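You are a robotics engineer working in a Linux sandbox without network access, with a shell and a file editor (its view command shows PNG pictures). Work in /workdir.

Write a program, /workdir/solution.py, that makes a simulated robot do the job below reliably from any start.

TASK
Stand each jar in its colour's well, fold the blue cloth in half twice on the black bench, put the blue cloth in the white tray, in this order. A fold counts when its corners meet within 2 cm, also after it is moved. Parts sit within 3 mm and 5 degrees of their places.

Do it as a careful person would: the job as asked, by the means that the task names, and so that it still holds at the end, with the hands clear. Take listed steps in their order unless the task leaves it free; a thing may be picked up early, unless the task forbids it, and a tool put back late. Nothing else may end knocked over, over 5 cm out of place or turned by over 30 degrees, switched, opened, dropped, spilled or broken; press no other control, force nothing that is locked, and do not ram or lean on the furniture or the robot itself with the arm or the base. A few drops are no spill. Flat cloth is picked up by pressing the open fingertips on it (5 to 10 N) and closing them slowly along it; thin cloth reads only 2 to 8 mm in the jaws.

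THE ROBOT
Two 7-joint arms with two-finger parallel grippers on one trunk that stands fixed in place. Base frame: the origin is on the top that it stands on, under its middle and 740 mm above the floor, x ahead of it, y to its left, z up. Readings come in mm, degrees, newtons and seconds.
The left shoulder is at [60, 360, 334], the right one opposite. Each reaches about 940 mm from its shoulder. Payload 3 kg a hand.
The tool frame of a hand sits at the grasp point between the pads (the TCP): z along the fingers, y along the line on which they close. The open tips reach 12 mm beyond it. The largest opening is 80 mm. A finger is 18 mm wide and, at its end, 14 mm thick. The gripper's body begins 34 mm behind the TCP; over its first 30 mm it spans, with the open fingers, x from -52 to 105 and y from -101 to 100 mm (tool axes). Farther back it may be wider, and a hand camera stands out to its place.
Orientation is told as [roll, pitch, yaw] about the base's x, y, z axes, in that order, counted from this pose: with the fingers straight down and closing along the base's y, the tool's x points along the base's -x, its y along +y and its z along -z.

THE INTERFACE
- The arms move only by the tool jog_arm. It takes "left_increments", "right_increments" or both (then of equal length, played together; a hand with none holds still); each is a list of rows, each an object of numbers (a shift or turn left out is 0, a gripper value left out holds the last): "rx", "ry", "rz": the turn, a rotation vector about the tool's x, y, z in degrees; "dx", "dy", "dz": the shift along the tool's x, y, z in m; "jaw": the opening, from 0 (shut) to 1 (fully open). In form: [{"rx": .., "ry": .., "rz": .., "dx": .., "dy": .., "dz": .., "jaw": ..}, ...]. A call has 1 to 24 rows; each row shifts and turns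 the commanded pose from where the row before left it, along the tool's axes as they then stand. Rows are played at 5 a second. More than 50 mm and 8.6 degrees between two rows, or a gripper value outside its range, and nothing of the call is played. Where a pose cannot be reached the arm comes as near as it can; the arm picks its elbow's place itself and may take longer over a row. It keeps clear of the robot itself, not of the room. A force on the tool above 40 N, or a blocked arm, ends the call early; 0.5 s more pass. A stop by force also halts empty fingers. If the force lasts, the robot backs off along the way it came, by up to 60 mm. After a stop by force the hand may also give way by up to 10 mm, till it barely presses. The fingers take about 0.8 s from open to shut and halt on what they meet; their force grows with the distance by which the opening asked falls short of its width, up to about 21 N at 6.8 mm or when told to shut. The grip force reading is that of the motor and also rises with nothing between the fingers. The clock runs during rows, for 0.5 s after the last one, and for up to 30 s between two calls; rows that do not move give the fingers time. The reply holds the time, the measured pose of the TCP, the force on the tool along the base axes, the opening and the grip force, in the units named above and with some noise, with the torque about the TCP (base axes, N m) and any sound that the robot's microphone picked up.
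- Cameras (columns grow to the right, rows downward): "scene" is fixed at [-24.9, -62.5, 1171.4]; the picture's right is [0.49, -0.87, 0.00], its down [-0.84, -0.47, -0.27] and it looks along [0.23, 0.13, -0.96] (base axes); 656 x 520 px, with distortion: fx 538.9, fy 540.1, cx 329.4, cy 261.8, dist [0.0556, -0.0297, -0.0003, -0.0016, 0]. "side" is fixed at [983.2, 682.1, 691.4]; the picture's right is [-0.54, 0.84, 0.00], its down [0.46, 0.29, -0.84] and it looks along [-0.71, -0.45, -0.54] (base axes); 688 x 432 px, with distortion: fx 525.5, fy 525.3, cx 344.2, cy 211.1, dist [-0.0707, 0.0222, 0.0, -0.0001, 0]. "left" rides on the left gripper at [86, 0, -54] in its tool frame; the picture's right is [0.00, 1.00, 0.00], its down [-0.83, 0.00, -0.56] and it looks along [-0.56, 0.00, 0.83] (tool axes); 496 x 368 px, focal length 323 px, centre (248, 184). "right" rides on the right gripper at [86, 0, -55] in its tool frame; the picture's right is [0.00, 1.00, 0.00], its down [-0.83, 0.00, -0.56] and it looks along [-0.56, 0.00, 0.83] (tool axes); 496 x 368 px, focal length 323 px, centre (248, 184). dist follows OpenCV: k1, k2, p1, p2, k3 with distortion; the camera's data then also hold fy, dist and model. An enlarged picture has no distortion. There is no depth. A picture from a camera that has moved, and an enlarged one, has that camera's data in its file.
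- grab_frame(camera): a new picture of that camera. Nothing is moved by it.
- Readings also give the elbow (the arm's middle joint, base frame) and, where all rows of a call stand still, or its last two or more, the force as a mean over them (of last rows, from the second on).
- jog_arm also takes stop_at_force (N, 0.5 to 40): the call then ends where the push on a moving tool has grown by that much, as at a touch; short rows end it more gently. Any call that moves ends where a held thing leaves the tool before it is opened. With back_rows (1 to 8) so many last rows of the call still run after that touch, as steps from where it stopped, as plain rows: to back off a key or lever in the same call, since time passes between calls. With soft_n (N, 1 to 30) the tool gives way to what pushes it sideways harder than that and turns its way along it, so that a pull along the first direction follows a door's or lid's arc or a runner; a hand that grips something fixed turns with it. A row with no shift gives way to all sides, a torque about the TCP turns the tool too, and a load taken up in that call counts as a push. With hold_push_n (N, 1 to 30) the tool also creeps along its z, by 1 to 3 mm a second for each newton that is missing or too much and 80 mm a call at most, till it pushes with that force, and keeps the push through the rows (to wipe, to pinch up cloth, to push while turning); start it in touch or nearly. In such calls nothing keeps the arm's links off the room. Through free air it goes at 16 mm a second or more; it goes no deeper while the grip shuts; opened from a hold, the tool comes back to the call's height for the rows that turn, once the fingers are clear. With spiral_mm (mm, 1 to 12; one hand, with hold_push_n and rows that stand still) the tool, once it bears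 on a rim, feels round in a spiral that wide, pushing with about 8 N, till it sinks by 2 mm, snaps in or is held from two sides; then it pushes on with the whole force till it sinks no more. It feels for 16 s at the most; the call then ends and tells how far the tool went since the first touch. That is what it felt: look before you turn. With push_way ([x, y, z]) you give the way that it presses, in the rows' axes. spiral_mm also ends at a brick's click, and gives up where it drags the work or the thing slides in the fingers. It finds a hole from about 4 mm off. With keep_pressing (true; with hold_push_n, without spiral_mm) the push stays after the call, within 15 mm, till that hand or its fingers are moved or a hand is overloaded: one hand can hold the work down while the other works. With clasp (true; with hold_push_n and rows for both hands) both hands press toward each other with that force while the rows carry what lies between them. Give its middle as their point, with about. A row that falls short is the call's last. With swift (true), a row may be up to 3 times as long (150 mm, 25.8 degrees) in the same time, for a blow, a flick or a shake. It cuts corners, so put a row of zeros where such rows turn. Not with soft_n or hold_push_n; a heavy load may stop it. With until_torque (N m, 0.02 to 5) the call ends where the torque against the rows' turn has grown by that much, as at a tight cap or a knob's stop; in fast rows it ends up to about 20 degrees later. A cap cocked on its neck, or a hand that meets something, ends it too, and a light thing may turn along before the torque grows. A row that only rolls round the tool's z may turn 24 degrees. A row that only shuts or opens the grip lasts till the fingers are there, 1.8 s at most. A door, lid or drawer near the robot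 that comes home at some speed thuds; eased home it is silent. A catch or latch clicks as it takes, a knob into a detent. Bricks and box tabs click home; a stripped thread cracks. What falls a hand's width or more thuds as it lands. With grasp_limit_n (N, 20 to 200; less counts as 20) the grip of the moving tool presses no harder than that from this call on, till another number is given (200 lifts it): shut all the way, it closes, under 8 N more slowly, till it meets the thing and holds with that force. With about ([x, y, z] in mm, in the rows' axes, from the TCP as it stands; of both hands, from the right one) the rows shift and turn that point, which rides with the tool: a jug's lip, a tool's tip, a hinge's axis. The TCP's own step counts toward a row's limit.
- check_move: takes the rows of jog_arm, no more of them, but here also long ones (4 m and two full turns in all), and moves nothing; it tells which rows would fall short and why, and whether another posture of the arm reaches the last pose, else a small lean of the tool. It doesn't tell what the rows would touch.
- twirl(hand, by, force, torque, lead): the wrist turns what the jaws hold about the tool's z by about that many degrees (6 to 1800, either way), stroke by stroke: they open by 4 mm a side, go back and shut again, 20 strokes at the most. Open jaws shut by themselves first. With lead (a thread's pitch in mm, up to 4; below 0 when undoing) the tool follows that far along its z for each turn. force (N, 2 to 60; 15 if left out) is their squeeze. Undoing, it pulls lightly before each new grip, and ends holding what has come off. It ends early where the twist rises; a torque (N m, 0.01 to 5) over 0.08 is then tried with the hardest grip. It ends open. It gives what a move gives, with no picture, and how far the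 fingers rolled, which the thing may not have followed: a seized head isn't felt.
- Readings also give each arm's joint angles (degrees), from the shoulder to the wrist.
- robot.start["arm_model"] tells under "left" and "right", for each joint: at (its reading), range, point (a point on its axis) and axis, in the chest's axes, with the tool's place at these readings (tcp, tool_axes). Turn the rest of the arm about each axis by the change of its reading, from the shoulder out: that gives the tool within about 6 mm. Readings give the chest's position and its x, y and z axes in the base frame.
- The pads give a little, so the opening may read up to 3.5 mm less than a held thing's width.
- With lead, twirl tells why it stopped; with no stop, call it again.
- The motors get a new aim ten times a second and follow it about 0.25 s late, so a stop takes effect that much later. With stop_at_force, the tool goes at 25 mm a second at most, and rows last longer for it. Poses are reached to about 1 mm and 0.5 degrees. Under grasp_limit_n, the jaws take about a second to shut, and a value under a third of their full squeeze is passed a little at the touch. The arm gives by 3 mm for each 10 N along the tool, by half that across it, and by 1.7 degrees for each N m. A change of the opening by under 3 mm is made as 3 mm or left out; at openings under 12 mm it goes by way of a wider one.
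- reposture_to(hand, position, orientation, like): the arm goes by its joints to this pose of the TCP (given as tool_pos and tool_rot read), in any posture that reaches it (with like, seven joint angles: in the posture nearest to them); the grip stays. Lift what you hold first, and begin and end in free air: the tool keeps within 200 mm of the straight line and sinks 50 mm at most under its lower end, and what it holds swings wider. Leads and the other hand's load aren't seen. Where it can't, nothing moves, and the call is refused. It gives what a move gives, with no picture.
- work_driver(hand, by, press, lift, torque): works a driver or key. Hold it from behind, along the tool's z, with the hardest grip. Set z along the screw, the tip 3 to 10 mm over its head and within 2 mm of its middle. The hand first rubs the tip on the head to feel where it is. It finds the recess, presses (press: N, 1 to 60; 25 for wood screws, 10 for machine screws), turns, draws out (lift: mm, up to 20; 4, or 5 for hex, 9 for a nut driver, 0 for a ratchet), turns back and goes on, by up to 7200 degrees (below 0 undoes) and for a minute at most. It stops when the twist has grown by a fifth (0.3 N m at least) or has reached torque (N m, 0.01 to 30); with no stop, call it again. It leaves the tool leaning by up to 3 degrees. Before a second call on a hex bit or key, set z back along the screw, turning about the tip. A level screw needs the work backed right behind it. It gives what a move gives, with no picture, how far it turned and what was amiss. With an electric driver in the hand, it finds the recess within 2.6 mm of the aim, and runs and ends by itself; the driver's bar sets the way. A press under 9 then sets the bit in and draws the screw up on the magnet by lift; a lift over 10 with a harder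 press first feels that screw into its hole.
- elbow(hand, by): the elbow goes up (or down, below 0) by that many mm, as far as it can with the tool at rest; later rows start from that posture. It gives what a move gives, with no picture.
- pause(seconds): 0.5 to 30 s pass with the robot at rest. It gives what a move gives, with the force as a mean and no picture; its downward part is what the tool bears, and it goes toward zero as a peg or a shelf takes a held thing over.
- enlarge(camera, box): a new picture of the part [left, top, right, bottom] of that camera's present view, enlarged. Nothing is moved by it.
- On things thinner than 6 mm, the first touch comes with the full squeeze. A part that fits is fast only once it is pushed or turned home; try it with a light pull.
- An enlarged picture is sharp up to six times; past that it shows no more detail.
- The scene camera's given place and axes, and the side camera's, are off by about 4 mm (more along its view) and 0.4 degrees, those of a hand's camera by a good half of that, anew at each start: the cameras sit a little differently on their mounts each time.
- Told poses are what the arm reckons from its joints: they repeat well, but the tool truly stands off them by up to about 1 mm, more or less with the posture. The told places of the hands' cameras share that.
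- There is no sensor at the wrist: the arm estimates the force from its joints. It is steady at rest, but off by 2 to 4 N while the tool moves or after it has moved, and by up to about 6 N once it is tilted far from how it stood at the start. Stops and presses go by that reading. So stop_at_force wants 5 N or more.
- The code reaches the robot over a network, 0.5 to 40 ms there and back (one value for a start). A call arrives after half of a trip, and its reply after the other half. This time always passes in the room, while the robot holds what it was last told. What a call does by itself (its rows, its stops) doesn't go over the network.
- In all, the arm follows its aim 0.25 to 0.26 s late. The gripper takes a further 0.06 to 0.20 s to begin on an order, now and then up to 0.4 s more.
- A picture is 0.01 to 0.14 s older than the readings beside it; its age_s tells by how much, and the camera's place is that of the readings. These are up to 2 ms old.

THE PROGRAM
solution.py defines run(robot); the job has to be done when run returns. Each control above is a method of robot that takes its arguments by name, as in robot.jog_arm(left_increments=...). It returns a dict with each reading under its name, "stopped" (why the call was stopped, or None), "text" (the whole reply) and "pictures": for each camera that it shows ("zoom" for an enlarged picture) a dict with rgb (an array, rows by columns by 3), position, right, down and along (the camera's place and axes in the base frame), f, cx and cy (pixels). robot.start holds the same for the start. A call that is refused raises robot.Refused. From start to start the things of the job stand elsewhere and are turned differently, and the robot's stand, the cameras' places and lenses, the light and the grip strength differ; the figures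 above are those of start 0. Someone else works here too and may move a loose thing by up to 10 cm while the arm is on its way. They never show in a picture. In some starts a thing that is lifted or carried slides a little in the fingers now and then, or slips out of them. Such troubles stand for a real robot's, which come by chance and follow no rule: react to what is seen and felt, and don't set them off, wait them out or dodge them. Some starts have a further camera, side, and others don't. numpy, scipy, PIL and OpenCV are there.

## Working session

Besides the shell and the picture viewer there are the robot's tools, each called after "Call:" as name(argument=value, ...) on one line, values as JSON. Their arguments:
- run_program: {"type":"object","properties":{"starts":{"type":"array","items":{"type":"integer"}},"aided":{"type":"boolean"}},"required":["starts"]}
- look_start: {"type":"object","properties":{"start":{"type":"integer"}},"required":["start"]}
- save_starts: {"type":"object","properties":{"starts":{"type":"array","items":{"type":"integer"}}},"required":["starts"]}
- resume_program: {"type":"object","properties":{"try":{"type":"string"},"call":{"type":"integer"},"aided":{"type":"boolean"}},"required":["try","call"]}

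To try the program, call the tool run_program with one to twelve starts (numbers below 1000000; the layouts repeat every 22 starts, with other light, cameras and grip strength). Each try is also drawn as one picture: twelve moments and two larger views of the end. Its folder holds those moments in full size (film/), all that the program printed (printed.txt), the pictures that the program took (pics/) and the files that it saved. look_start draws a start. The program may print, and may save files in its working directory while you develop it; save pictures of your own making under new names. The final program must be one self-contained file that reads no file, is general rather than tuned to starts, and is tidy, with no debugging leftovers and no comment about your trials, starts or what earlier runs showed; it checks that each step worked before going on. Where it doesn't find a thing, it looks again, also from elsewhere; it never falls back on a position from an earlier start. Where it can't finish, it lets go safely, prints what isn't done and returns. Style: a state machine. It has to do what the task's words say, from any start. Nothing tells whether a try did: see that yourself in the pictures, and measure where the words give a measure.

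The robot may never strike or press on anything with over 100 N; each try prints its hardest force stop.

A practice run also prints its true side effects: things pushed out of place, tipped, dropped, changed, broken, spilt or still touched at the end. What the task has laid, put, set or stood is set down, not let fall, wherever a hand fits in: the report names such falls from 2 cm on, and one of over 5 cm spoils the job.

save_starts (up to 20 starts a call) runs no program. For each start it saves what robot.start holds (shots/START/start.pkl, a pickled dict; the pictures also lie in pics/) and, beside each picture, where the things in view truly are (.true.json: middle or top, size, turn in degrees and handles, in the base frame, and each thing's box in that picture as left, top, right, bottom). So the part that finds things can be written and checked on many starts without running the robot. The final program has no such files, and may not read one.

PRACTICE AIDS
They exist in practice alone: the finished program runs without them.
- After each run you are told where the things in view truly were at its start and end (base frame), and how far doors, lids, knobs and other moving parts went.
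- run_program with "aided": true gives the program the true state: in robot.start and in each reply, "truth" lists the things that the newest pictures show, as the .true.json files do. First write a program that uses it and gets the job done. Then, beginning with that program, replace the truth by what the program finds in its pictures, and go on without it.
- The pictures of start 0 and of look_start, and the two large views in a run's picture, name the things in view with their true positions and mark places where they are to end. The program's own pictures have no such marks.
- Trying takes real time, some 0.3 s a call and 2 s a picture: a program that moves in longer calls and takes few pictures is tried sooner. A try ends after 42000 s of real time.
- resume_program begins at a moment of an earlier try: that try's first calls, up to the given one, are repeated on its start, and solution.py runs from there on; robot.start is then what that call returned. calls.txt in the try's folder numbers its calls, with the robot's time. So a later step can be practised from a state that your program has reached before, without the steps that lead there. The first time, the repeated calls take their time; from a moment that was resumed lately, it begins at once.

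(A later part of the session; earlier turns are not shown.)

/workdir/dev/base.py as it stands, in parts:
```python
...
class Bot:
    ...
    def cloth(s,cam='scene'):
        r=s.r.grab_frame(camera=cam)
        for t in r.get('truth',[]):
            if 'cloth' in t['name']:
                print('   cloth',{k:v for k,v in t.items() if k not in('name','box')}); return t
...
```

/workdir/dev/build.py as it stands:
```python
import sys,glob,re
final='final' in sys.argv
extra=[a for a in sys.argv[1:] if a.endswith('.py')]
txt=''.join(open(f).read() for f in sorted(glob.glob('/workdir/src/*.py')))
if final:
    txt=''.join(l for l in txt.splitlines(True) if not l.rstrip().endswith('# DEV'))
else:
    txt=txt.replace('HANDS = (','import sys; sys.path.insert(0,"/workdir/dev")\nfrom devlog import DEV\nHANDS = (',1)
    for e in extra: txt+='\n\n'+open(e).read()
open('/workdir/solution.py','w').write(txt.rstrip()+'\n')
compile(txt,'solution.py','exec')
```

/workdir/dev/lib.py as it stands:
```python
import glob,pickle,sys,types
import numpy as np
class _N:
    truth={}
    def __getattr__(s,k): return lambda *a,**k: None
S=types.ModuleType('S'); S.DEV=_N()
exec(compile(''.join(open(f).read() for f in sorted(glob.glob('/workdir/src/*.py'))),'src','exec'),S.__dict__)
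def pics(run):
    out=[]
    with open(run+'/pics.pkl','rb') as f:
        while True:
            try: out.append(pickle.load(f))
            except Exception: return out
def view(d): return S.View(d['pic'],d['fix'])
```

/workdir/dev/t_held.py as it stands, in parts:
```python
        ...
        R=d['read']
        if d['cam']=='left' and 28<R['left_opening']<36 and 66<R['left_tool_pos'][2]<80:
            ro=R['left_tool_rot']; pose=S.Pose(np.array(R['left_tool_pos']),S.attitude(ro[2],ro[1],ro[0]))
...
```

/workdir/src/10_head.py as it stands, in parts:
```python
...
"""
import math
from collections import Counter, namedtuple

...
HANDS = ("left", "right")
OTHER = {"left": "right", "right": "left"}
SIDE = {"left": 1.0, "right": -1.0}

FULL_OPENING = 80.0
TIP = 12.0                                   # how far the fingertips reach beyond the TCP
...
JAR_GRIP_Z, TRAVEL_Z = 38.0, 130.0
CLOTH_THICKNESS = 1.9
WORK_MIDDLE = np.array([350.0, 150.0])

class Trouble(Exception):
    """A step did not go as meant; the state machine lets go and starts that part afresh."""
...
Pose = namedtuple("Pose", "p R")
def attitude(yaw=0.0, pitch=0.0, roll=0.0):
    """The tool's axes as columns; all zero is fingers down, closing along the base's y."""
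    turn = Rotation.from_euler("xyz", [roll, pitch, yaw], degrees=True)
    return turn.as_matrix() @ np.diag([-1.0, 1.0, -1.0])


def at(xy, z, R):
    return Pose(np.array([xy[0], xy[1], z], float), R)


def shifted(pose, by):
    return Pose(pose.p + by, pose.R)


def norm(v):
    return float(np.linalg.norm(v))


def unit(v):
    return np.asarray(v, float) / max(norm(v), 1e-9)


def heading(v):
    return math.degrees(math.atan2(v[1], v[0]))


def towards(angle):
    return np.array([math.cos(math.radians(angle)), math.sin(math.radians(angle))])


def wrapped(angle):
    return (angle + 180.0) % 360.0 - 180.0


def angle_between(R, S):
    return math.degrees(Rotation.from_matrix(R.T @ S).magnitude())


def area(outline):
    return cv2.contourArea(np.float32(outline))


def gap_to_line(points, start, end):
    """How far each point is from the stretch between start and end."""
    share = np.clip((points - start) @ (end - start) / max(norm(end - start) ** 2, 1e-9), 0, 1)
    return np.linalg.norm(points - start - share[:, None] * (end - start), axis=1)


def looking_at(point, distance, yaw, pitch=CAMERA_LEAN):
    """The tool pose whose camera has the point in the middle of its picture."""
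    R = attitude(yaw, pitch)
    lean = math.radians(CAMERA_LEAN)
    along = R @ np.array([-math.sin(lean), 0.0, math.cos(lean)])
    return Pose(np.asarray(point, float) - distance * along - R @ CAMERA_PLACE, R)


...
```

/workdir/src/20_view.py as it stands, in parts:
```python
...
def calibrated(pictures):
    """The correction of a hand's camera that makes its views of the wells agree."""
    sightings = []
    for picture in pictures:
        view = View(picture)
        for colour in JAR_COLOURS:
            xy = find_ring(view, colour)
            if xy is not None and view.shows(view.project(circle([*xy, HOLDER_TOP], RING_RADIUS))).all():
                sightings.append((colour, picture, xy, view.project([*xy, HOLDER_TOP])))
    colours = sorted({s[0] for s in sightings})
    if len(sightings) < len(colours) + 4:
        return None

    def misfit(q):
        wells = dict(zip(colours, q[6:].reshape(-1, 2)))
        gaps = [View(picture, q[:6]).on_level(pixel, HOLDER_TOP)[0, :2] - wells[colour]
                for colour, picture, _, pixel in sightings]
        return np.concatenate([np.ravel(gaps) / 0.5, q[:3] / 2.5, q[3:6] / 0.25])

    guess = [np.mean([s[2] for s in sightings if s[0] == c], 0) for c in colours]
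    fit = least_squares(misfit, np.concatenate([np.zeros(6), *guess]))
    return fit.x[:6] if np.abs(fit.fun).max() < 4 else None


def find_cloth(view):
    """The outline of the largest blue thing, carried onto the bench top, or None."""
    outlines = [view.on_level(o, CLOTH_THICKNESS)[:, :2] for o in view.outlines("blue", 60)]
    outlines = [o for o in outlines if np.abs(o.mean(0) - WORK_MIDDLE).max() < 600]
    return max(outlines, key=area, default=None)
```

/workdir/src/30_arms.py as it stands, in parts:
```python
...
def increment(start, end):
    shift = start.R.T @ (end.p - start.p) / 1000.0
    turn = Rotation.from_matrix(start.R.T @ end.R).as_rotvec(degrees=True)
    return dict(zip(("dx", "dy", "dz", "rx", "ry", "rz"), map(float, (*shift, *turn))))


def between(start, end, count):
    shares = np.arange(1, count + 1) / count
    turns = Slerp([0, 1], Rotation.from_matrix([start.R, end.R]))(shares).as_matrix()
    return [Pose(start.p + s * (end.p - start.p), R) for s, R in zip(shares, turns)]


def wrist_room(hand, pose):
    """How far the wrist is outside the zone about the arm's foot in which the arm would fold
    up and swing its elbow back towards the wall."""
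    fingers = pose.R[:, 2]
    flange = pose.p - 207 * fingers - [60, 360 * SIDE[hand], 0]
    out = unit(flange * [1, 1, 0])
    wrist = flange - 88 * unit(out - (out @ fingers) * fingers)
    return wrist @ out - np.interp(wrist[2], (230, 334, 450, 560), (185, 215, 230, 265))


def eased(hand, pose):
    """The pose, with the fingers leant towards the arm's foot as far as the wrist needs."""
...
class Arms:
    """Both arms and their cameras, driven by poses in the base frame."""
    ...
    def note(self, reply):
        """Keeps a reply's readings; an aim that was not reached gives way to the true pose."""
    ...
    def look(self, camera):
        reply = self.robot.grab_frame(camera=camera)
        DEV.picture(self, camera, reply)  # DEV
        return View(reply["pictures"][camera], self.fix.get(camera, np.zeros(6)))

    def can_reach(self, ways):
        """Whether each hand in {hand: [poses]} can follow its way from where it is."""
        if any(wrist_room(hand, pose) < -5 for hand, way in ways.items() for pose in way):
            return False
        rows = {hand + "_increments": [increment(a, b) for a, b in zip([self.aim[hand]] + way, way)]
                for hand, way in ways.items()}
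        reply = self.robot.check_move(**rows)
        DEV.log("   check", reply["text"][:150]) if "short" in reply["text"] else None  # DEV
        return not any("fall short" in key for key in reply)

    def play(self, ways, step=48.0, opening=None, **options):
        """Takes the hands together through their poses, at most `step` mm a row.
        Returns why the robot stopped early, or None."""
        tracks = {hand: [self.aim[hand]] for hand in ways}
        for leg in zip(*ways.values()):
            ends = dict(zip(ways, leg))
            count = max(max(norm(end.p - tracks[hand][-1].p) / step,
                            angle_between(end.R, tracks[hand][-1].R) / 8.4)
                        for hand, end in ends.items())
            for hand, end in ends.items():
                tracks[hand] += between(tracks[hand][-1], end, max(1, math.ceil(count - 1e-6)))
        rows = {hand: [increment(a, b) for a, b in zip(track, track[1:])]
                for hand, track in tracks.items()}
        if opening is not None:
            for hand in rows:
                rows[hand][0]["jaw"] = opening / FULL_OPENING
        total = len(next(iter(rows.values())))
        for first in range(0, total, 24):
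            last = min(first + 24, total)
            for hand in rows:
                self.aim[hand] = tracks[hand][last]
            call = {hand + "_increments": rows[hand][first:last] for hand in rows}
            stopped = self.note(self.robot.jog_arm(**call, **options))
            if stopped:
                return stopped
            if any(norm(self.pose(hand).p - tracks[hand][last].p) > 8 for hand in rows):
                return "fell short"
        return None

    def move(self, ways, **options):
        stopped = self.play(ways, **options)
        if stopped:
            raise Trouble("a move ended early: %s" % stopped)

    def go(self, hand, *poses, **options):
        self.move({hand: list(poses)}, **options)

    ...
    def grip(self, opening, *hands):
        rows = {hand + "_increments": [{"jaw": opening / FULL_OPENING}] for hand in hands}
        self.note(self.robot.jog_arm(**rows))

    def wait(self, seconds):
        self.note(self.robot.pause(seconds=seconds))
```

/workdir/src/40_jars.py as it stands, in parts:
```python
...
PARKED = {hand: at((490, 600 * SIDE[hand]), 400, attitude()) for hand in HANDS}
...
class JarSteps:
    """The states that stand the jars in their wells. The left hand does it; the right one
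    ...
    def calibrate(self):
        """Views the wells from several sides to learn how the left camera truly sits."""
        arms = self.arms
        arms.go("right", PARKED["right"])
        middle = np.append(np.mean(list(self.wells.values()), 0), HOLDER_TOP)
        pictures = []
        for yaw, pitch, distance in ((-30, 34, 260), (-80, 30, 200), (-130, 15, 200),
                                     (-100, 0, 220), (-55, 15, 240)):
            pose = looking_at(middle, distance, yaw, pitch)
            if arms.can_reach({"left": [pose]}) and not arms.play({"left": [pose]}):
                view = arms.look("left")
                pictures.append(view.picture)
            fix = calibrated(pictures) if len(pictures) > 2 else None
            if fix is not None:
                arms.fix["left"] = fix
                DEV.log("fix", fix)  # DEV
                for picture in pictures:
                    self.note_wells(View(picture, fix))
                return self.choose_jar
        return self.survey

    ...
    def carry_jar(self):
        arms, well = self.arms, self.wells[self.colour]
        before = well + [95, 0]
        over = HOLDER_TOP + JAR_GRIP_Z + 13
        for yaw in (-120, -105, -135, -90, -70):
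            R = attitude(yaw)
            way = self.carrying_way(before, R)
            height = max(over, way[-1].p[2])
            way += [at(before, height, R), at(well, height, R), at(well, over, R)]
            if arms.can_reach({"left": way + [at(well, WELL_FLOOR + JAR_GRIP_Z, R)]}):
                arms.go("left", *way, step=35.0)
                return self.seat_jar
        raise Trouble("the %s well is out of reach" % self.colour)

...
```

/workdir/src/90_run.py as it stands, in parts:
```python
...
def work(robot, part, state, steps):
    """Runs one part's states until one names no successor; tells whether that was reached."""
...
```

```bash
cd /workdir; python3 - <<'E'
s=open('src/20_view.py').read()
s=s.replace("np.ravel(gaps) / 0.5, q[:3] / 2.5, q[3:6] / 0.25]","np.ravel(gaps) / 0.3, q[:3] / (2.0, 2.0, 3.5), q[3:6] / 0.35]").replace("np.abs(fit.fun).max() < 4","np.abs(fit.fun).max() < 6")
s=s.replace('''    return max(outlines, key=area, default=None)
''','''    return max(outlines, key=area, default=None)


Corner = namedtuple("Corner", "index xy inward angle")


class Shape:
    """The cloth's outline on the bench, as evenly spaced points going anticlockwise."""
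    SPACING = 2.0

    def __init__(self, outline):
        if cv2.contourArea(np.float32(outline), oriented=True) < 0:
            outline = outline[::-1]
        smooth = sum(np.roll(outline, k, 0) for k in range(-2, 3)) / 5
        closed = np.vstack([smooth, smooth[:1]])
        run = np.append(0, np.cumsum(np.linalg.norm(np.diff(closed, axis=0), axis=1)))
        marks = np.arange(0, run[-1], self.SPACING)
        self.points = np.column_stack([np.interp(marks, run, c) for c in closed.T])
        self.area = area(self.points)
        middle, sides, self.turn = cv2.minAreaRect(np.float32(self.points))
        self.middle, self.sides = np.array(middle), np.array(sides)

    def stretch(self, index, length):
        """The points from that one on for that length; backwards if it is negative."""
        steps = np.arange(int(abs(length) / self.SPACING) + 1) * int(np.sign(length))
        return self.points[(index + steps) % len(self.points)]

    def corner_at(self, index):
        xy = self.points[index]
        ahead, back = (unit(self.stretch(index, way)[-8:].mean(0) - xy) for way in (44, -44))
        angle = (heading(back) - heading(ahead)) % 360
        return Corner(index, xy, towards(heading(ahead) + angle / 2), angle)

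    def corners(self, widest=125):
        every = [self.corner_at(index) for index in range(len(self.points))]
        angles = np.array([corner.angle for corner in every])
        sharpest = np.min([np.roll(angles, k) for k in range(-15, 16)], 0)
        return [c for c, least in zip(every, sharpest) if c.angle == least and c.angle < widest]

    def straight_run(self, corner, way, tolerance=5.0):
        """How far the outline runs straight from a corner, forwards (1) or backwards (-1)."""
        for length in range(30, 340, 6):
            points = self.stretch(corner.index, way * length)
            if gap_to_line(points, points[0], points[-1]).max() > tolerance + length / 60:
                break
        return length - 6

    def ends(self):
        """The two points of the outline that are farthest apart, as corners."""
        gaps = np.linalg.norm(self.points[:, None] - self.points, axis=2)
        return [self.corner_at(index) for index in np.unravel_index(gaps.argmax(), gaps.shape)]

    def bulge(self, first, second):
        """How far the outline from one corner on to the other strays from a straight line."""
        length = (second.index - first.index) % len(self.points) * self.SPACING
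        return gap_to_line(self.stretch(first.index, length), first.xy, second.xy).max()
''')
open('src/20_view.py','w').write(s)
s=open('src/40_jars.py').read()
s=s.replace('''((-30, 34, 260), (-80, 30, 200), (-130, 15, 200),
                                     (-100, 0, 220), (-55, 15, 240)):''','''((-10, 34, 450), (-30, 10, 180), (-130, 15, 180),
                                     (-140, 15, 380), (-80, 30, 260), (-100, 0, 220)):''').replace("len(pictures) > 2","len(pictures) > 3")
open('src/40_jars.py','w').write(s)
s=open('src/10_head.py').read()
s=s.replace("CLOTH_THICKNESS = 1.9\n","CLOTH_SIDE, CLOTH_THICKNESS = 300.0, 1.9\n")
s=s.replace("import math\n","import itertools\nimport math\n")
s=s.replace('''def shifted''','''def turned(R, yaw=0.0, lean=0.0):
    """The tool's axes turned about the vertical, then leant so that the fingers point to -x."""
    return Rotation.from_euler("zy", [yaw, lean], degrees=True).as_matrix() @ R


def shifted''')
open('src/10_head.py','w').write(s)
E
cat > src/50_cloth.py <<'E'
# ---------------------------------------------------------------- the cloth

Pinch = namedtuple("Pinch", "xy across opening outward")  # across: heading of the closing line

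LANE_X = 400.0
HOVER_Z, RELEASE_Z = 105.0, 18.0


def corner_pinch(corner):
    """A pinch that squeezes a corner's two edges together."""
    return Pinch(corner.xy + 27 * corner.inward, heading(corner.inward) + 90, 48.0, heading(-corner.inward))


def edge_pinch(xy, inward):
    """A pinch that pushes an edge up against a finger standing beside the cloth."""
    return Pinch(xy + 20 * inward, heading(inward), 64.0, heading(-inward))


class ClothHands:
    """What the hands do with the cloth: pinch it, lift it, lay it out and let it go."""

    def __init__(self, arms):
        self.arms = arms
        self.holding = []

    def park(self, hand):
        if norm(self.arms.aim[hand].p - PARKED[hand].p) > 20:
            self.arms.go(hand, *self.way_up(hand), PARKED[hand])

    def way_up(self, hand):
        now = self.arms.aim[hand]
        return [eased(hand, at(now.p, max(now.p[2], HOVER_Z), now.R))]

    def look_down(self, xy, distance=500.0):
        """The left camera's view straight down on that place, with the right hand out of it."""
        pose = looking_at([*xy, 0.0], distance, 0)
        self.arms.move({"left": self.way_up("left") + [eased("left", pose)],
                        "right": self.way_up("right") + [PARKED["right"]]}, opening=FULL_OPENING)
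        return self.arms.look("left")

    def approaches(self, pinches, turns):
        """The ways to come over these pinches, {hand: pinch}, easiest first. Each hand must be
        able to go on turning by turns[hand] with the cloth in it."""
        def yaws(hand):
            ease = lambda yaw: max(abs(yaw + turn + 50 * SIDE[hand]) for turn in (0, turns[hand]))
            fitting = [(pinches[hand].across + 90) % 180 + half for half in (-360, -180, 0, 180)]
            return [(ease(yaw), yaw) for yaw in fitting if ease(yaw) < 160]

        for choice in sorted(itertools.product(*map(yaws, pinches)), key=lambda c: sum(e for e, _ in c)):
            ways = {}
            for (hand, pinch), (_, yaw) in zip(pinches.items(), choice):
                up, R = self.way_up(hand)[0], attitude(yaw)
                over = eased(hand, at(pinch.xy, HOVER_Z, R))
                half_turn = wrapped(heading(-up.R[:, 0]) + 50 * SIDE[hand]) - 50 * SIDE[hand] + yaw
                half = eased(hand, Pose((up.p + over.p) / 2, attitude(half_turn / 2)))
                ways[hand] = [up, half, over, at(pinch.xy, 27, R)]
            yield ways

    def pinch(self, pinches, turns=None):
        """Presses the open fingertips on the cloth and closes them slowly along it.
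        Returns False, and moves nothing, if the places cannot be reached."""
        arms = self.arms
        for hand in set(HANDS) - set(pinches):
            self.park(hand)
        ways = next((w for w in self.approaches(pinches, turns or Counter()) if arms.can_reach(w)), None)
        if ways is None:
            return False
        opening = {hand: pinch.opening for hand, pinch in pinches.items()}
        arms.move(ways, opening=opening)
        self.holding = list(pinches)
        arms.press_and_close(opening)
        DEV.log("pinched", {h: (p.xy.round(), round(p.across), arms.opening(h)) for h, p in pinches.items()})  # DEV
        self.check_hold()
        return True

    def check_hold(self):
        if any(self.arms.opening(hand) < 0.8 for hand in self.holding):
            raise Trouble("the cloth is not in the fingers")

    def carry(self, ways, step=40.0):
        self.arms.move({hand: [eased(hand, pose) for pose in way] for hand, way in ways.items()}, step=step)
        self.check_hold()

    def let_go(self):
        if self.holding:
            self.arms.grip(40, *self.holding)
            self.arms.move({hand: self.way_up(hand) for hand in self.holding})
        self.holding = []


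class SpreadSteps:
    """The states that lay the crumpled cloth out flat."""

    def __init__(self, hands, holder_end):
        self.hands, self.arms = hands, hands.arms
        self.flat_y = holder_end + 20 + CLOTH_SIDE / 2
        self.middle = np.array([340.0, 200.0])
        self.shape = None
        self.rounds = 0

    def inspect(self):
        """Looks down on the cloth and chooses the move that opens it further."""
        view = self.hands.look_down(np.clip(self.middle, (340, -120), (420, 260)))
        outline = find_cloth(view)
        if outline is None:
            raise Trouble("the cloth is not in view")
        shape = self.shape = Shape(outline)
        self.middle = shape.middle
        DEV.log("shape", round(shape.area / 900), shape.middle.round(), shape.sides.round(), [(c.xy.round().tolist(), round(c.angle), shape.straight_run(c, -1), shape.straight_run(c, 1)) for c in shape.corners()])  # DEV
        self.rounds += 1
        if self.rounds > 7 or shape.area > 0.93 * CLOTH_SIDE ** 2:
            return None
        if self.whole_edges():
            return self.lift_by_edge
        first, second = shape.ends()
        if norm(first.xy - second.xy) > 365 and self.rounds > 2:
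            return self.lift_by_end_and_side
        return self.lift_by_end

    def whole_edges(self):
        """Pairs of corners with one of the cloth's edges between them, frontmost first."""
        corners = [c for c in self.shape.corners() if c.angle > 55]
        pairs = [(a, b) for a, b in itertools.permutations(corners, 2)
                 if 255 < norm(a.xy - b.xy) < 312 and self.shape.bulge(a, b) < 25]
        return sorted(pairs, key=lambda pair: -unit(pair[1].xy - pair[0].xy)[1])

    def neatness(self, corner):
        runs = [min(self.shape.straight_run(corner, way), 120) for way in (-1, 1)]
        return sum(runs) - 3 * abs(corner.angle - 90)

    def lift_by_end(self):
        """Lifts one end and draws the cloth out along the bench: its far end is then a corner."""
        ends = sorted(self.shape.ends(), key=self.neatness, reverse=True)
        if self.rounds == 1:
            ends.sort(key=lambda end: end.xy[1])
        for end, hand in itertools.product(ends, ("right", "left")):
            pinch = corner_pinch(end)
            way = 1.0 if end.inward[1] < 0 else -1.0
            turn = wrapped(90 * way - pinch.outward)
            if self.hands.pinch({hand: pinch}, {hand: turn}):
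                break
        else:
            raise Trouble("no end of the cloth can be reached")
        now = self.arms.aim[hand]
        R = turned(now.R, turn)
        self.hands.carry({hand: [at(now.p, 120, now.R), at((LANE_X, -200 * way), 450, R)]})
        self.arms.wait(0.6)
        self.hands.carry({hand: [at((LANE_X, 225 * way), RELEASE_Z + 6, R),
                                 at((LANE_X, 250 * way), RELEASE_Z, R)]}, step=35.0)
        self.hands.let_go()
        self.middle = np.array([LANE_X, 50 * way])
        return self.inspect

    def lift_by_end_and_side(self):
        """Holds one end and an edge near the other, so that a third corner hangs out alone."""
        shape = self.shape
        tail, head = sorted(shape.ends(), key=self.neatness, reverse=True)
        runs = {way: shape.straight_run(tail, way) for way in (-1, 1)}
        way = max(runs, key=runs.get)
        side = shape.stretch(tail.index, way * np.clip(runs[way] - 15, 60, 200))
        along = unit(side[-1] - side[-15])
        pinches = [corner_pinch(head), edge_pinch(side[-1], towards(heading(along) + 90 * way))]
        span = math.hypot(CLOTH_SIDE, CLOTH_SIDE - norm(side[-1] - side[0])) - 45
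        self.lift_with_both(pinches, span, (510.0, 0.0), 290.0)
        self.lay_towards_robot()
        return self.inspect

    def lift_by_edge(self):
        first, second = self.whole_edges()[0]
        pinches = [corner_pinch(first), corner_pinch(second)]
        if unit(second.xy - first.xy)[1] > 0:
            self.lift_with_both(pinches, CLOTH_SIDE - 38, (330.0, self.flat_y), 330.0)
            self.lay_away_from_robot()
        else:
            self.lift_with_both(pinches, CLOTH_SIDE - 38, (510.0, 0.0), 330.0)
            self.lay_towards_robot()
        return self.inspect

    def lift_with_both(self, pinches, span, xy, z):
        """Hangs the cloth, taut between both hands, across the robot's front at that place."""
        arms = self.arms
        right, left = sorted(pinches, key=lambda pinch: pinch.xy[1])
        turn = wrapped(90 - heading(left.xy - right.xy))
        if not self.hands.pinch({"left": left, "right": right}, dict.fromkeys(HANDS, turn)):
            raise Trouble("the cloth's corners cannot be reached")
        start = dict(arms.aim)
        width = min(norm(left.xy - right.xy), span)
        middle = (left.xy + right.xy) / 2

        def across(hand, share, height, width):
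            line = towards(90 - (1 - share) * turn) * SIDE[hand] * width / 2
            return at(middle + share * (np.array(xy) - middle) + line, height, turned(start[hand].R, share * turn))

        self.hands.carry({hand: [across(hand, 0.1, 110, width), across(hand, 0.5, (110 + z) / 2, width),
                                 across(hand, 1, z, width)] for hand in HANDS})
        stopped = arms.play({hand: [eased(hand, across(hand, 1, z, span + 10))] for hand in HANDS}, step=4.0, stop_at_force=5)
        DEV.log("stretched", round(width), round(span), round(norm(arms.pose("left").p - arms.pose("right").p)), stopped)  # DEV
        self.hands.check_hold()
        arms.look("left")  # DEV

    def lay_towards_robot(self):
        start = dict(self.arms.aim)
        self.hands.carry({hand: [at((285, now.p[1]), now.p[2] - 225, now.R), at((278, now.p[1]), RELEASE_Z + 6, now.R)]
                          for hand, now in start.items()}, step=35.0)
        self.hands.let_go()
        self.middle = np.array([390.0, 0.0])

    def lay_away_from_robot(self):
        start = dict(self.arms.aim)
        self.hands.carry({hand: [at((200, now.p[1]), now.p[2] - 15, turned(now.R, 0, 30))] for hand, now in start.items()}, step=30.0)
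        self.arms.wait(0.6)
        self.hands.carry({hand: [at((330, now.p[1]), 175, turned(now.R, 0, 30)), at((465, now.p[1]), 35, turned(now.R, 0, 10)),
                                 at((490, now.p[1]), RELEASE_Z, now.R)] for hand, now in start.items()}, step=30.0)
        self.hands.let_go()
        self.middle = np.array([360.0, self.flat_y])

    def recover(self):
        arms = self.arms
        if self.hands.holding:
            self.hands.let_go()
        return self.inspect


E
python3 - <<'E'
s=open('/workdir/src/30_arms.py').read()
s=s.replace('''                rows[hand][0]["jaw"] = opening / FULL_OPENING''','''                wanted = opening[hand] if isinstance(opening, dict) else opening
                rows[hand][0]["jaw"] = wanted / FULL_OPENING''')
s=s.replace('''    def wait(''','''    def press_and_close(self, openings, force=7):
        """Presses the fingertips down and closes them slowly from these {hand: opening}."""
        rows = {hand + "_increments": [{"dz": 0.0002}] * 6
                + [{"dz": 0.00002, "jaw": float(o) / FULL_OPENING} for o in np.linspace(opening, 13, 10)[1:]]
                + [{"jaw": 0.0}, {}] for hand, opening in openings.items()}
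        self.note(self.robot.jog_arm(**rows, hold_push_n=force))

    def wait(''')
open('/workdir/src/30_arms.py','w').write(s)
E
cat > dev/x3.py <<'E'
def run(robot):
    A=Arms(robot); J=JarSteps(A)
    ok=work(robot,J,J.survey,40); DEV.log('JARS',ok)
    H=ClothHands(A); P=SpreadSteps(H,max(w[1] for w in J.wells.values())+30)
    ok=work(robot,P,P.inspect,16); DEV.log('SPREAD',ok)
E
python3 dev/build.py dev/x3.py; cd dev; python3 - <<'E'
from lib import *
import time
for s in (3,13,18,4):
    for d in pics('/workdir/runs/008_start%d'%s)[-6:]:
        if d['read']['left_tool_pos'][2]>300 and d['cam']=='left':
            t=time.time(); sh=S.Shape(S.find_cloth(view(d)))
            print(s,round(sh.area/900),[(c.xy.round().tolist(),round(c.angle),sh.straight_run(c,-1),sh.straight_run(c,1)) for c in sh.corners()],round(S.norm(np.subtract(*[e.xy for e in sh.ends()]))),round(time.time()-t,2))
E
```

```text
3 21 [([269.0, 79.0], 97, 48, 90), ([341.0, 314.0], 104, 24, 24), ([242.0, 241.0], 125, 66, 72)] 249 0.03
3 47 [([320.0, -182.0], 116, 48, 48), ([396.0, -307.0], 82, 36, 60), ([326.0, 38.0], 92, 144, 72)] 353 0.03
3 48 [([306.0, -127.0], 78, 36, 300), ([525.0, 64.0], 99, 300, 132), ([360.0, 298.0], 51, 48, 156)] 429 0.04
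3 49 [([312.0, -129.0], 95, 36, 54), ([523.0, 65.0], 100, 294, 138), ([359.0, 300.0], 43, 192, 198)] 432 0.04
13 22 [([314.0, 86.0], 97, 42, 60), ([367.0, 124.0], 110, 42, 54), ([335.0, 328.0], 77, 30, 120), ([264.0, 213.0], 117, 42, 84)] 245 0.02
13 42 [([372.0, -302.0], 50, 30, 90), ([434.0, -250.0], 115, 72, 48), ([504.0, -100.0], 122, 144, 114), ([303.0, 73.0], 61, 144, 24)] 384 0.03
13 45 [([483.0, -42.0], 101, 54, 54), ([518.0, -5.0], 97, 54, 120), ([354.0, 309.0], 90, 96, 198)] 374 0.03
13 46 [([417.0, -274.0], 97, 48, 216), ([408.0, 32.0], 92, 66, 42), ([274.0, 90.0], 93, 108, 48)] 391 0.03
18 21 [([334.0, 105.0], 92, 48, 72), ([431.0, 209.0], 123, 42, 96), ([389.0, 334.0], 116, 42, 54), ([338.0, 332.0], 91, 60, 72)] 235 0.02
18 48 [([384.0, -290.0], 77, 90, 60), ([493.0, -16.0], 124, 72, 48), ([364.0, 104.0], 94, 162, 42)] 395 0.03
18 49 [([386.0, -90.0], 90, 78, 150), ([427.0, 316.0], 104, 168, 48)] 410 0.03
18 49 [([388.0, -92.0], 105, 72, 120), ([423.0, 308.0], 108, 174, 48), ([384.0, 311.0], 118, 42, 84)] 403 0.03
4 26 [([201.0, 90.0], 115, 120, 54), ([307.0, 103.0], 111, 54, 42), ([238.0, 293.0], 96, 102, 90)] 221 0.02
4 38 [([383.0, -315.0], 85, 30, 36), ([439.0, 15.0], 96, 96, 132)] 337 0.02
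4 40 [([381.0, -306.0], 86, 24, 36), ([438.0, 15.0], 109, 84, 96), ([334.0, -177.0], 118, 126, 36)] 332 0.02
4 44 [([378.0, -313.0], 66, 36, 24), ([425.0, 95.0], 105, 84, 114)] 411 0.03
```

```bash
cd /workdir; python3 - <<'E'
import pickle
print(pickle.load(open('shots/0/start.pkl','rb'))['arm_model']['right']['range'])
s=open('src/30_arms.py').read()
a=s.index('def between'); b=s.index('def wrist_room')
s=s[:a]+'''def yaw_of(hand, R):
    """The tool's yaw, counted within the range that this hand's wrist turns through."""
    return wrapped(heading(R[:, 1]) - 90 - EASY_YAW[hand]) + EASY_YAW[hand]


def between(hand, start, end, count):
    """Evenly spaced poses up to `end`, turning the way that keeps the wrist in its range."""
    shares = np.arange(1, count + 1) / count
    first, last = yaw_of(hand, start.R), yaw_of(hand, end.R)
    leans = Slerp([0, 1], Rotation.from_matrix([turned(start.R, -first), turned(end.R, -last)]))
    return [Pose(start.p + share * (end.p - start.p), turned(lean, first + share * (last - first)))
            for share, lean in zip(shares, leans(shares).as_matrix())]


def rows_needed(hand, start, end, step):
    poses = [start] + between(hand, start, end, 8)
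    turn = 8 * max(angle_between(a.R, b.R) for a, b in zip(poses, poses[1:]))
    return max(1, math.ceil(max(norm(end.p - start.p) / step, turn / 8.4) - 1e-6))


'''+s[b:]
a=s.index('        rows = {hand + "_increments": [increment(a, b) for a, b in zip([self.aim'); b=s.index('        reply = self.robot.check_move')
s=s[:a]+'''        rows = {}
        for hand, way in ways.items():
            track = [self.aim[hand]]
            for pose in way:
                track += between(hand, track[-1], pose, 2)
            rows[hand + "_increments"] = [increment(a, b) for a, b in zip(track, track[1:])]
'''+s[b:]
a=s.index('            count = max(max(norm'); b=s.index('        rows = {hand: [increment')
s=s[:a]+'''            count = max(rows_needed(hand, tracks[hand][-1], end, step) for hand, end in ends.items())
            for hand, end in ends.items():
                tracks[hand] += between(hand, tracks[hand][-1], end, count)
'''+s[b:]
open('src/30_arms.py','w').write(s)
s=open('src/10_head.py').read()
s=s.replace('''SIDE = {"left": 1.0, "right": -1.0}
''','''SIDE = {"left": 1.0, "right": -1.0}
EASY_YAW = {"left": -80.0, "right": 80.0}    # the middle of each wrist's range over the bench
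''')
open('src/10_head.py','w').write(s)
s=open('src/50_cloth.py').read()
s=s.replace("abs(yaw + turn + 50 * SIDE[hand])","abs(yaw + turn - EASY_YAW[hand])").replace("ease(yaw) < 160","ease(yaw) < 165")
a=s.index('                up, R = self.way_up'); b=s.index('            yield ways')
s=s[:a]+'''                R = attitude(yaw)
                ways[hand] = self.way_up(hand) + [eased(hand, at(pinch.xy, HOVER_Z, R)), at(pinch.xy, 27, R)]
'''+s[b:]
open('src/50_cloth.py','w').write(s)
E
python3 dev/build.py dev/x3.py; cd dev; python3 - <<'E'
from lib import *
a=S.at((300,0),100,S.attitude(-200,10));b=S.at((300,0),100,S.attitude(0,34))
n=S.rows_needed('left',a,b,48); t=[a]+S.between('left',a,b,n); print(n,[round(S.yaw_of('left',p.R)) for p in t],max(S.angle_between(x.R,y.R) for x,y in zip(t,t[1:])),S.angle_between(t[-1].R,b.R))
for p in (S.at((200,310),315,S.turned(S.attitude(-135),0,30)),S.at((330,310),175,S.turned(S.attitude(-135),0,30)),S.at((278,190),65,S.attitude(-135)),S.at((330,310),330,S.attitude(-135))):
    e=S.eased('left',p); print(S.wrist_room('left',p),S.angle_between(e.R,p.R))
E
```

```text
[[-164.0, 164.0], [-99.0, 99.0], [-164.0, 164.0], [6.0, 174.0], [-164.0, 164.0], [-33.0, 179.0], [-209.0, 119.0]]
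24 [-200, -192, -183, -175, -167, -158, -150, -142, -133, -125, -117, -108, -100, -92, -83, -75, -67, -58, -50, -42, -33, -25, -17, -8, 0] 8.393013819921014 5.817354013962604e-15
-85.84928996892378 24.000000000000004
77.15469247454075 0.0
-8.66647432634042 2.9999999999999996
-71.09121382689855 21.0
```

Call:
run_program(starts=[0,1,5,6,7,10], aided=true)

```text
start 0: the program ran to its end; ended at 253 s after 149 calls; force stops 1, the hardest at 40 N; side effects: none; picture: runs/009_start0/film.png
truly, at the start (base frame, mm): rough paste jar middle [458.0, -19.0, 22.0], turned 77.0 degrees; coarse paste jar middle [306.0, 77.0, 22.0], turned -15.0 degrees; medium paste jar middle [220.0, -320.0, 22.0], turned -169.0 degrees; fine paste jar middle [330.0, -69.0, 22.0], turned 76.0 degrees; blue cloth middle [294.0, 280.0, 19.0], its own corners [[286.0, 163.0, 1.0], [239.0, 288.0, 1.0], [284.0, 389.0, 1.0], [322.0, 305.0, 61.0]], 26% lying open; black bench top [150.0, 200.0, 0.0], turned 90.0 degrees; tray top [339.0, 538.0, 4.0], turned 101.0 degrees; white tray middle [339.0, 538.0, 15.0], turned 101.0 degrees; paste holder middle [200.0, -120.0, 12.0], turned 90.0 degrees
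truly, at the end (base frame, mm): rough paste jar middle [195.0, -210.0, 28.0], turned 62.0 degrees; coarse paste jar middle [196.0, -150.0, 28.0], turned -30.0 degrees; medium paste jar middle [196.0, -90.0, 28.0], turned -154.0 degrees; fine paste jar middle [196.0, -30.0, 28.0], turned 64.0 degrees; blue cloth middle [339.0, 44.0, 6.0], its own corners [[272.0, -164.0, 10.0], [255.0, 88.0, 1.0], [363.0, 238.0, 1.0], [524.0, -14.0, 1.0]], 71% lying open; black bench top [150.0, 200.0, 0.0], turned 90.0 degrees; tray top [339.0, 538.0, 4.0], turned 101.0 degrees

start 1: the program ran to its end; ended at 316 s after 183 calls; force stops 1, the hardest at 45 N; side effects: none; picture: runs/009_start1/film.png
truly, at the start (base frame, mm): rough paste jar middle [262.0, -353.0, 22.0], turned -28.0 degrees; coarse paste jar middle [475.0, -121.0, 22.0], turned -122.0 degrees; medium paste jar middle [258.0, 77.0, 22.0], turned -80.0 degrees; fine paste jar middle [428.0, -6.0, 22.0], turned 133.0 degrees; blue cloth middle [354.0, 193.0, 21.0], its own corners [[333.0, 72.0, 1.0], [316.0, 200.0, 1.0], [420.0, 287.0, 1.0], [416.0, 233.0, 49.0]], 22% lying open; black bench top [150.0, 200.0, 0.0], turned 90.0 degrees; tray top [295.0, 574.0, 4.0], turned 59.0 degrees
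truly, at the end (base frame, mm): rough paste jar middle [196.0, -210.0, 28.0], turned -45.0 degrees; coarse paste jar middle [195.0, -150.0, 28.0], turned -132.0 degrees; medium paste jar middle [196.0, -90.0, 28.0], turned -50.0 degrees; fine paste jar middle [196.0, -30.0, 28.0], turned 118.0 degrees; blue cloth middle [389.0, 140.0, 7.0], its own corners [[248.0, 40.0, 1.0], [244.0, 265.0, 23.0], [471.0, 258.0, 1.0], [500.0, 34.0, 1.0]], 70% lying open; black bench top [150.0, 200.0, 0.0], turned 90.0 degrees; tray top [295.0, 574.0, 4.0], turned 59.0 degrees

start 5: the program ran to its end; ended at 291 s after 157 calls; force stops 1, the hardest at 40 N; side effects: none; picture: runs/009_start5/film.png
truly, at the start (base frame, mm): rough paste jar middle [280.0, -317.0, 22.0], turned 120.0 degrees; coarse paste jar middle [466.0, -224.0, 22.0], turned -179.0 degrees; medium paste jar middle [378.0, -10.0, 22.0], turned 118.0 degrees; fine paste jar middle [382.0, -102.0, 22.0], turned 131.0 degrees; blue cloth middle [263.0, 199.0, 22.0], its own corners [[306.0, 86.0, 1.0], [248.0, 208.0, 1.0], [272.0, 300.0, 1.0], [255.0, 261.0, 27.0]], 22% lying open; black bench top [150.0, 200.0, 0.0], turned 90.0 degrees; tray top [291.0, 564.0, 4.0], turned 98.0 degrees
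truly, at the end (base frame, mm): rough paste jar middle [196.0, -210.0, 28.0], turned 105.0 degrees; coarse paste jar middle [196.0, -150.0, 28.0], turned 166.0 degrees; medium paste jar middle [197.0, -90.0, 28.0], turned 103.0 degrees; fine paste jar middle [196.0, -31.0, 28.0], turned 116.0 degrees; blue cloth middle [292.0, -49.0, 9.0], its own corners [[236.0, -210.0, 1.0], [374.0, -35.0, 1.0], [270.0, 177.0, 10.0], [328.0, -87.0, 5.0]], 34% lying open; black bench top [150.0, 200.0, 0.0], turned 90.0 degrees; tray top [291.0, 564.0, 4.0], turned 98.0 degrees

start 6: the program ran to its end; ended at 299 s after 176 calls; force stops 3, the hardest at 40 N; side effects: none; picture: runs/009_start6/film.png
truly, at the start (base frame, mm): rough paste jar middle [280.0, -146.0, 22.0], turned 24.0 degrees; coarse paste jar middle [315.0, -81.0, 22.0], turned 101.0 degrees; medium paste jar middle [444.0, -36.0, 22.0], turned 101.0 degrees; fine paste jar middle [218.0, 76.0, 22.0], turned 147.0 degrees; blue cloth middle [285.0, 243.0, 23.0], its own corners [[232.0, 141.0, 1.0], [253.0, 272.0, 1.0], [371.0, 316.0, 1.0], [245.0, 281.0, 27.0]], 19% lying open; black bench top [150.0, 200.0, 0.0], turned 90.0 degrees; tray top [261.0, 575.0, 4.0], turned 99.0 degrees; white tray middle [261.0, 575.0, 15.0], turned 99.0 degrees; paste holder middle [200.0, -120.0, 12.0], turned 90.0 degrees
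truly, at the end (base frame, mm): rough paste jar middle [197.0, -210.0, 28.0], turned 82.0 degrees; coarse paste jar middle [196.0, -150.0, 28.0], turned 92.0 degrees; medium paste jar middle [196.0, -90.0, 28.0], turned 86.0 degrees; fine paste jar middle [196.0, -30.0, 28.0], turned 132.0 degrees; blue cloth middle [301.0, 29.0, 8.0], its own corners [[252.0, -117.0, 2.0], [288.0, 53.0, 1.0], [340.0, 238.0, 1.0], [435.0, -47.0, 2.0]], 51% lying open; black bench top [150.0, 200.0, 0.0], turned 90.0 degrees; tray top [261.0, 575.0, 4.0], turned 99.0 degrees; paste holder middle [200.0, -120.0, 12.0], turned 90.0 degrees; white tray middle [261.0, 575.0, 15.0], turned 99.0 degrees

start 7: the program ran to its end; ended at 314 s after 169 calls; force stops 1, the hardest at 40 N; side effects: none; picture: runs/009_start7/film.png
truly, at the start (base frame, mm): rough paste jar middle [478.0, -82.0, 22.0], turned -85.0 degrees; coarse paste jar middle [193.0, 66.0, 22.0], turned -1.0 degrees; medium paste jar middle [340.0, -3.0, 22.0], turned 67.0 degrees; fine paste jar middle [331.0, -122.0, 22.0], turned -124.0 degrees; blue cloth middle [292.0, 240.0, 23.0], its own corners [[323.0, 128.0, 1.0], [262.0, 255.0, 1.0], [314.0, 360.0, 1.0], [240.0, 255.0, 44.0]], 19% lying open; black bench top [150.0, 200.0, 0.0], turned 90.0 degrees; tray top [327.0, 513.0, 4.0], turned 88.0 degrees; white tray middle [327.0, 513.0, 15.0], turned 88.0 degrees; paste holder middle [200.0, -120.0, 12.0], turned 90.0 degrees
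truly, at the end (base frame, mm): rough paste jar middle [195.0, -210.0, 28.0], turned -100.0 degrees; coarse paste jar middle [197.0, -150.0, 28.0], turned -17.0 degrees; medium paste jar middle [196.0, -90.0, 28.0], turned 53.0 degrees; fine paste jar middle [196.0, -30.0, 28.0], turned -139.0 degrees; blue cloth middle [299.0, -35.0, 7.0], its own corners [[365.0, -224.0, 1.0], [293.0, 16.0, 1.0], [291.0, 123.0, 3.0], [310.0, -77.0, 4.0]], 46% lying open; black bench top [150.0, 200.0, 0.0], turned 90.0 degrees; tray top [327.0, 513.0, 4.0], turned 88.0 degrees

start 10: the program ran to its end; ended at 295 s after 167 calls; force stops 2, the hardest at 40 N; side effects: none; picture: runs/009_start10/film.png
truly, at the start (base frame, mm): rough paste jar middle [310.0, -136.0, 22.0], turned -120.0 degrees; coarse paste jar middle [390.0, 62.0, 22.0], turned -57.0 degrees; medium paste jar middle [210.0, 71.0, 22.0], turned -87.0 degrees; fine paste jar middle [436.0, -76.0, 22.0], turned 79.0 degrees; blue cloth middle [355.0, 174.0, 28.0], its own corners [[400.0, 98.0, 1.0], [326.0, 185.0, 1.0], [380.0, 291.0, 1.0], [288.0, 220.0, 18.0]], 20% lying open; black bench top [150.0, 200.0, 0.0], turned 90.0 degrees; tray top [300.0, 508.0, 4.0], turned 86.0 degrees; white tray middle [300.0, 508.0, 15.0], turned 86.0 degrees; paste holder middle [200.0, -120.0, 12.0], turned 90.0 degrees
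truly, at the end (base frame, mm): rough paste jar middle [196.0, -210.0, 28.0], turned -135.0 degrees; coarse paste jar middle [197.0, -150.0, 28.0], turned -12.0 degrees; medium paste jar middle [196.0, -90.0, 28.0], turned -102.0 degrees; fine paste jar middle [196.0, -30.0, 28.0], turned 63.0 degrees; blue cloth middle [317.0, -46.0, 6.0], its own corners [[309.0, -197.0, 2.0], [331.0, -95.0, 2.0], [254.0, 161.0, 34.0], [444.0, 4.0, 1.0]], 60% lying open; black bench top [150.0, 200.0, 0.0], turned 90.0 degrees; tray top [300.0, 508.0, 4.0], turned 86.0 degrees
```

```bash
cd /workdir; cat > dev/show.sh <<'E'
#!/bin/bash
# show.sh RUN [from-pattern]
for d in /workdir/runs/$1_*; do echo "== $(basename $d) $(grep '^  t' $d/log.txt | tail -1 | cut -d' ' -f3)"; grep -h 'TROUBLE\|WARN' $d/log.txt | sort | uniq -c | cut -c1-150 | head -5; sed -n "/${2:-JARS}/,\$p" $d/log.txt | grep -v '^  t\|^  pic [0-9]* [a-z]*$\|STATE inspect\|WARN' | sed 's/array(//g; s/np.float64(//g; s/\.0\b//g; s/, /,/g' | cut -c1-${3:-170}; done
E
chmod +x dev/show.sh; dev/show.sh 009 | grep -v '^shape\|^  pic'
```

```text
== 009_start0 t252.5
      3 TROUBLE the cloth is not in the fingers
      1 WARN posture left 10 [20.6, -9.8, 29.7, 172.7, 18.6, 16.1, -82.1] [277.8, 145.2, 105.8]
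      1 WARN posture right 31 [53.5, -8.9, -10.8, 173.0, -6.2, 15.9, -19.9] [276.9, -145.7, 104.9]
JARS True
STATE lift_by_end
pinched {'right': ([265.,190.]),153,6.9)}
STATE lift_by_end
pinched {'right': ([431., 81.]),-6,2.4)}
STATE lift_by_end_and_side
pinched {'left': ([348.,115.]),-13,3.4),'right': ([ 393.,-112.]),170,3.2)}
stretched 231 280 290 None
STATE lift_by_edge
pinched {'left': ([358.,219.]),-21,3.5),'right': ([474.,-14.]),256,0)}
TROUBLE the cloth is not in the fingers
STATE recover
STATE lift_by_edge
pinched {'left': ([361.,219.]),-10,4.3),'right': ([486., -4.]),255,0)}
TROUBLE the cloth is not in the fingers
STATE recover
STATE lift_by_edge
pinched {'left': ([369.,220.]),-22,4.5),'right': ([492.,-11.]),253,0)}
TROUBLE the cloth is not in the fingers
STATE recover
SPREAD False
== 009_start1 t315.5
      1 TROUBLE a move ended early: fell short
      1 WARN posture left -121 [12.0, -35.8, 4.3, 156.3, 8.7, 109.3, -97.2] [200.0, 286.8, 314.2]
      1 WARN posture left -121 [12.1, -35.8, 4.3, 156.4, 8.7, 109.3, -97.2] [199.9, 286.8, 314.2]
      1 WARN posture left -121 [14.4, -36.2, 1.1, 156.7, 7.7, 109.2, -119.4] [199.2, 291.1, 314.2]
      1 WARN posture left 13 [27.2, -9.6, 20.1, 173.9, 13.1, 15.3, -60.6] [278.1, 155.3, 103.6]
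JARS True
STATE lift_by_end
pinched {'right': ([317., 99.]),146,4.4)}
STATE lift_by_end
pinched {'right': ([319., 42.]),38,2.1)}
STATE lift_by_end_and_side
pinched {'left': ([393.,260.]),0,1.9),'right': ([417.,-14.]),126,13)}
stretched 276 312 309 stopped in row 6 (left hand): the force on the tool changed by as much as was asked; the commanded pose now lies on the row's line,as far along as t
STATE lift_by_edge
pinched {'left': ([270.,117.]),10,3.6),'right': ([377.,-73.]),265,3.8)}
stretched 218 262 233 stopped in row 4 (left hand): the force on the tool changed by as much as was asked; the commanded pose now lies on the row's line,as far along as t
STATE lift_by_edge
pinched {'left': ([500.,275.]),-45,2.5),'right': ([488., 50.]),220,4)}
stretched 226 262 238 stopped in row 4 (left hand): the force on the tool changed by as much as was asked; the commanded pose now lies on the row's line,as far along as t
STATE lift_by_edge
pinched {'left': ([508.,281.]),-50,2.3),'right': ([505., 52.]),226,3.4)}
stretched 229 262 220 stopped in row 2 (left hand): the force on the tool changed by as much as was asked; the commanded pose now lies on the row's line,as far along as t
TROUBLE a move ended early: fell short
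STATE recover
STATE lift_by_edge
pinched {'left': ([484.,289.]),-42,1.9),'right': ([494., 53.]),216,7.3)}
stretched 236 262 241 stopped in row 3 (left hand): the force on the tool changed by as much as was asked; the commanded pose now lies on the row's line,as far along as t
SPREAD True
== 009_start10 t295.4
      1 TROUBLE the cloth is not in the fingers
      1 WARN posture left -131 [-21.1, -40.5, 28.5, 149.3, 12.9, 88.9, -142.8] [330.2, 306.4, 331.0]
      1 WARN posture left -134 [-19.5, -40.6, 30.0, 148.9, 14.0, 88.7, -140.2] [330.3, 288.9, 331.2]
      1 WARN posture left -139 [-17.6, -41.4, 28.3, 156.2, 11.9, 112.9, -144.0] [200.7, 306.0, 316.2]
      1 WARN posture left -139 [-17.6, -41.4, 28.4, 156.2, 11.9, 112.9, -144.0] [200.7, 305.9, 316.1]
JARS True
STATE lift_by_end
pinched {'right': ([372., 92.]),175,7.7)}
STATE lift_by_edge
pinched {'left': ([487.,-41.]),-69,39.8),'right': ([ 401.,-263.]),149,44)}
stretched 239 262 273 None
STATE lift_by_end
pinched {'right': ([ 386.,-185.]),136,3.2)}
STATE lift_by_end
pinched {'right': ([426.,-18.]),-10,2.4)}
STATE lift_by_end
pinched {'right': ([399.,255.]),-4,2.7)}
STATE lift_by_end_and_side
pinched {'left': ([439., 85.]),-161,0),'right': ([427.,-97.]),197,3.4)}
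TROUBLE the cloth is not in the fingers
STATE recover
STATE lift_by_end_and_side
pinched {'left': ([410.,243.]),-6,2.2),'right': ([388.,-69.]),45,3.6)}
stretched 312 325 335 None
SPREAD True
== 009_start5 t290.7
      1 TROUBLE the cloth is not in the fingers
      1 WARN posture left 2 [16.5, -11.1, 33.9, 173.8, 22.3, 16.3, -75.8] [277.3, 156.3, 104.9]
      1 WARN posture right -131 [-8.6, -37.7, 25.5, 133.3, 15.8, 82.0, -80.2] [400.6, -199.9, 447.6]
      1 WARN posture right -131 [-8.7, -37.7, 25.7, 133.2, 15.7, 82.0, -80.0] [400.8, -199.7, 447.3]
      1 WARN posture right 7 [21.9, -10.4, 26.9, 173.8, 18.5, 15.8, -2.5] [278.6, -155.4, 104.9]
JARS True
STATE lift_by_end
pinched {'right': ([288.,108.]),216,4.9)}
STATE lift_by_end
pinched {'right': ([422., 72.]),-4,2.3)}
STATE lift_by_end_and_side
pinched {'left': ([401.,250.]),0,0),'right': ([478.,-63.]),128,2.7)}
TROUBLE the cloth is not in the fingers
STATE recover
STATE lift_by_end_and_side
pinched {'left': ([406.,233.]),0,2.3),'right': ([485.,-78.]),137,12)}
stretched 304 304 314 None
STATE lift_by_end_and_side
pinched {'left': ([273.,152.]),-17,2.7),'right': ([378.,-92.]),142,4.6)}
stretched 266 272 262 stopped in row 3 (left hand): the force on the tool changed by as much as was asked; the commanded pose now lies on the row's line,as far along as t
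STATE lift_by_end
pinched {'right': ([279.,122.]),-17,3)}
STATE lift_by_end_and_side
pinched {'left': ([398.,248.]),-4,2.5),'right': ([445.,-66.]),142,7.8)}
stretched 318 341 350 None
SPREAD True
== 009_start6 t298.5
      2 TROUBLE the cloth is not in the fingers
      1 TROUBLE the red jar is not in the fingers
      1 WARN posture left -120 [17.6, -36.7, -5.3, 157.0, 4.7, 109.9, -116.5] [199.3, 306.8, 315.3]
      1 WARN posture left -121 [17.6, -36.9, -5.2, 157.1, 4.8, 109.9, -116.5] [199.0, 306.7, 315.4]
      1 WARN posture left -123 [5.0, -35.5, 5.6, 150.0, 2.2, 86.5, -120.2] [330.1, 306.7, 329.3]
JARS True
STATE lift_by_end
pinched {'right': ([231.,171.]),175,7)}
STATE lift_by_end
pinched {'right': ([ 398.,-259.]),181,6.6)}
STATE lift_by_end_and_side
pinched {'left': ([362., -2.]),-22,4.2),'right': ([ 402.,-238.]),176,5.2)}
stretched 239 308 303 stopped in row 10 (right hand): the force on the tool changed by as much as was asked; the commanded pose now lies on the row's line,as far along as
STATE lift_by_edge
pinched {'left': ([338.,210.]),-26,0),'right': ([392.,-35.]),250,0)}
TROUBLE the cloth is not in the fingers
STATE recover
STATE lift_by_edge
pinched {'left': ([332.,211.]),-23,31.1),'right': ([400.,-33.]),249,31.1)}
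stretched 253 262 272 None
STATE lift_by_edge
pinched {'left': ([330.,213.]),-22,0.3),'right': ([400.,-35.]),251,3.1)}
TROUBLE the cloth is not in the fingers
STATE recover
STATE lift_by_edge
pinched {'left': ([334.,209.]),-24,36.8),'right': ([403.,-36.]),244,36.4)}
stretched 254 262 272 None
SPREAD False
== 009_start7 t314.0
      1 WARN posture left 1 [14.3, -11.2, 34.1, 172.4, 18.4, 20.9, -78.2] [277.7, 160.5, 104.9]
      1 WARN posture right -123 [-23.1, -39.0, 87.9, 166.1, 72.5, 41.1, -29.7] [277.3, -139.7, 104.5]
      1 WARN posture right 12 [30.8, -10.1, 14.0, 172.6, 8.4, 20.7, -24.3] [277.5, -160.8, 105.2]
JARS True
STATE lift_by_end
pinched {'right': ([302.,147.]),226,5)}
STATE lift_by_end
pinched {'right': ([341., 37.]),15,2.4)}
STATE lift_by_end_and_side
pinched {'left': ([403.,255.]),0,32.6),'right': ([491., -6.]),169,41.8)}
stretched 276 311 321 None
STATE lift_by_end_and_side
pinched {'left': ([468., 90.]),-156,11.5),'right': ([479.,-97.]),222,11.9)}
stretched 187 273 282 None
STATE lift_by_end_and_side
pinched {'left': ([437.,219.]),-30,6.6),'right': ([ 472.,-102.]),177,6)}
stretched 322 339 349 None
STATE lift_by_end_and_side
pinched {'left': ([306.,197.]),-24,14.6),'right': ([407.,-47.]),140,3.4)}
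stretched 264 272 280 None
STATE lift_by_end_and_side
pinched {'left': ([229., 97.]),8,6.4),'right': ([404.,-64.]),162,2.6)}
stretched 238 272 260 stopped in row 6 (right hand): the force on the tool changed by as much as was asked; the commanded pose now lies on the row's line,as far along as 
SPREAD True
```

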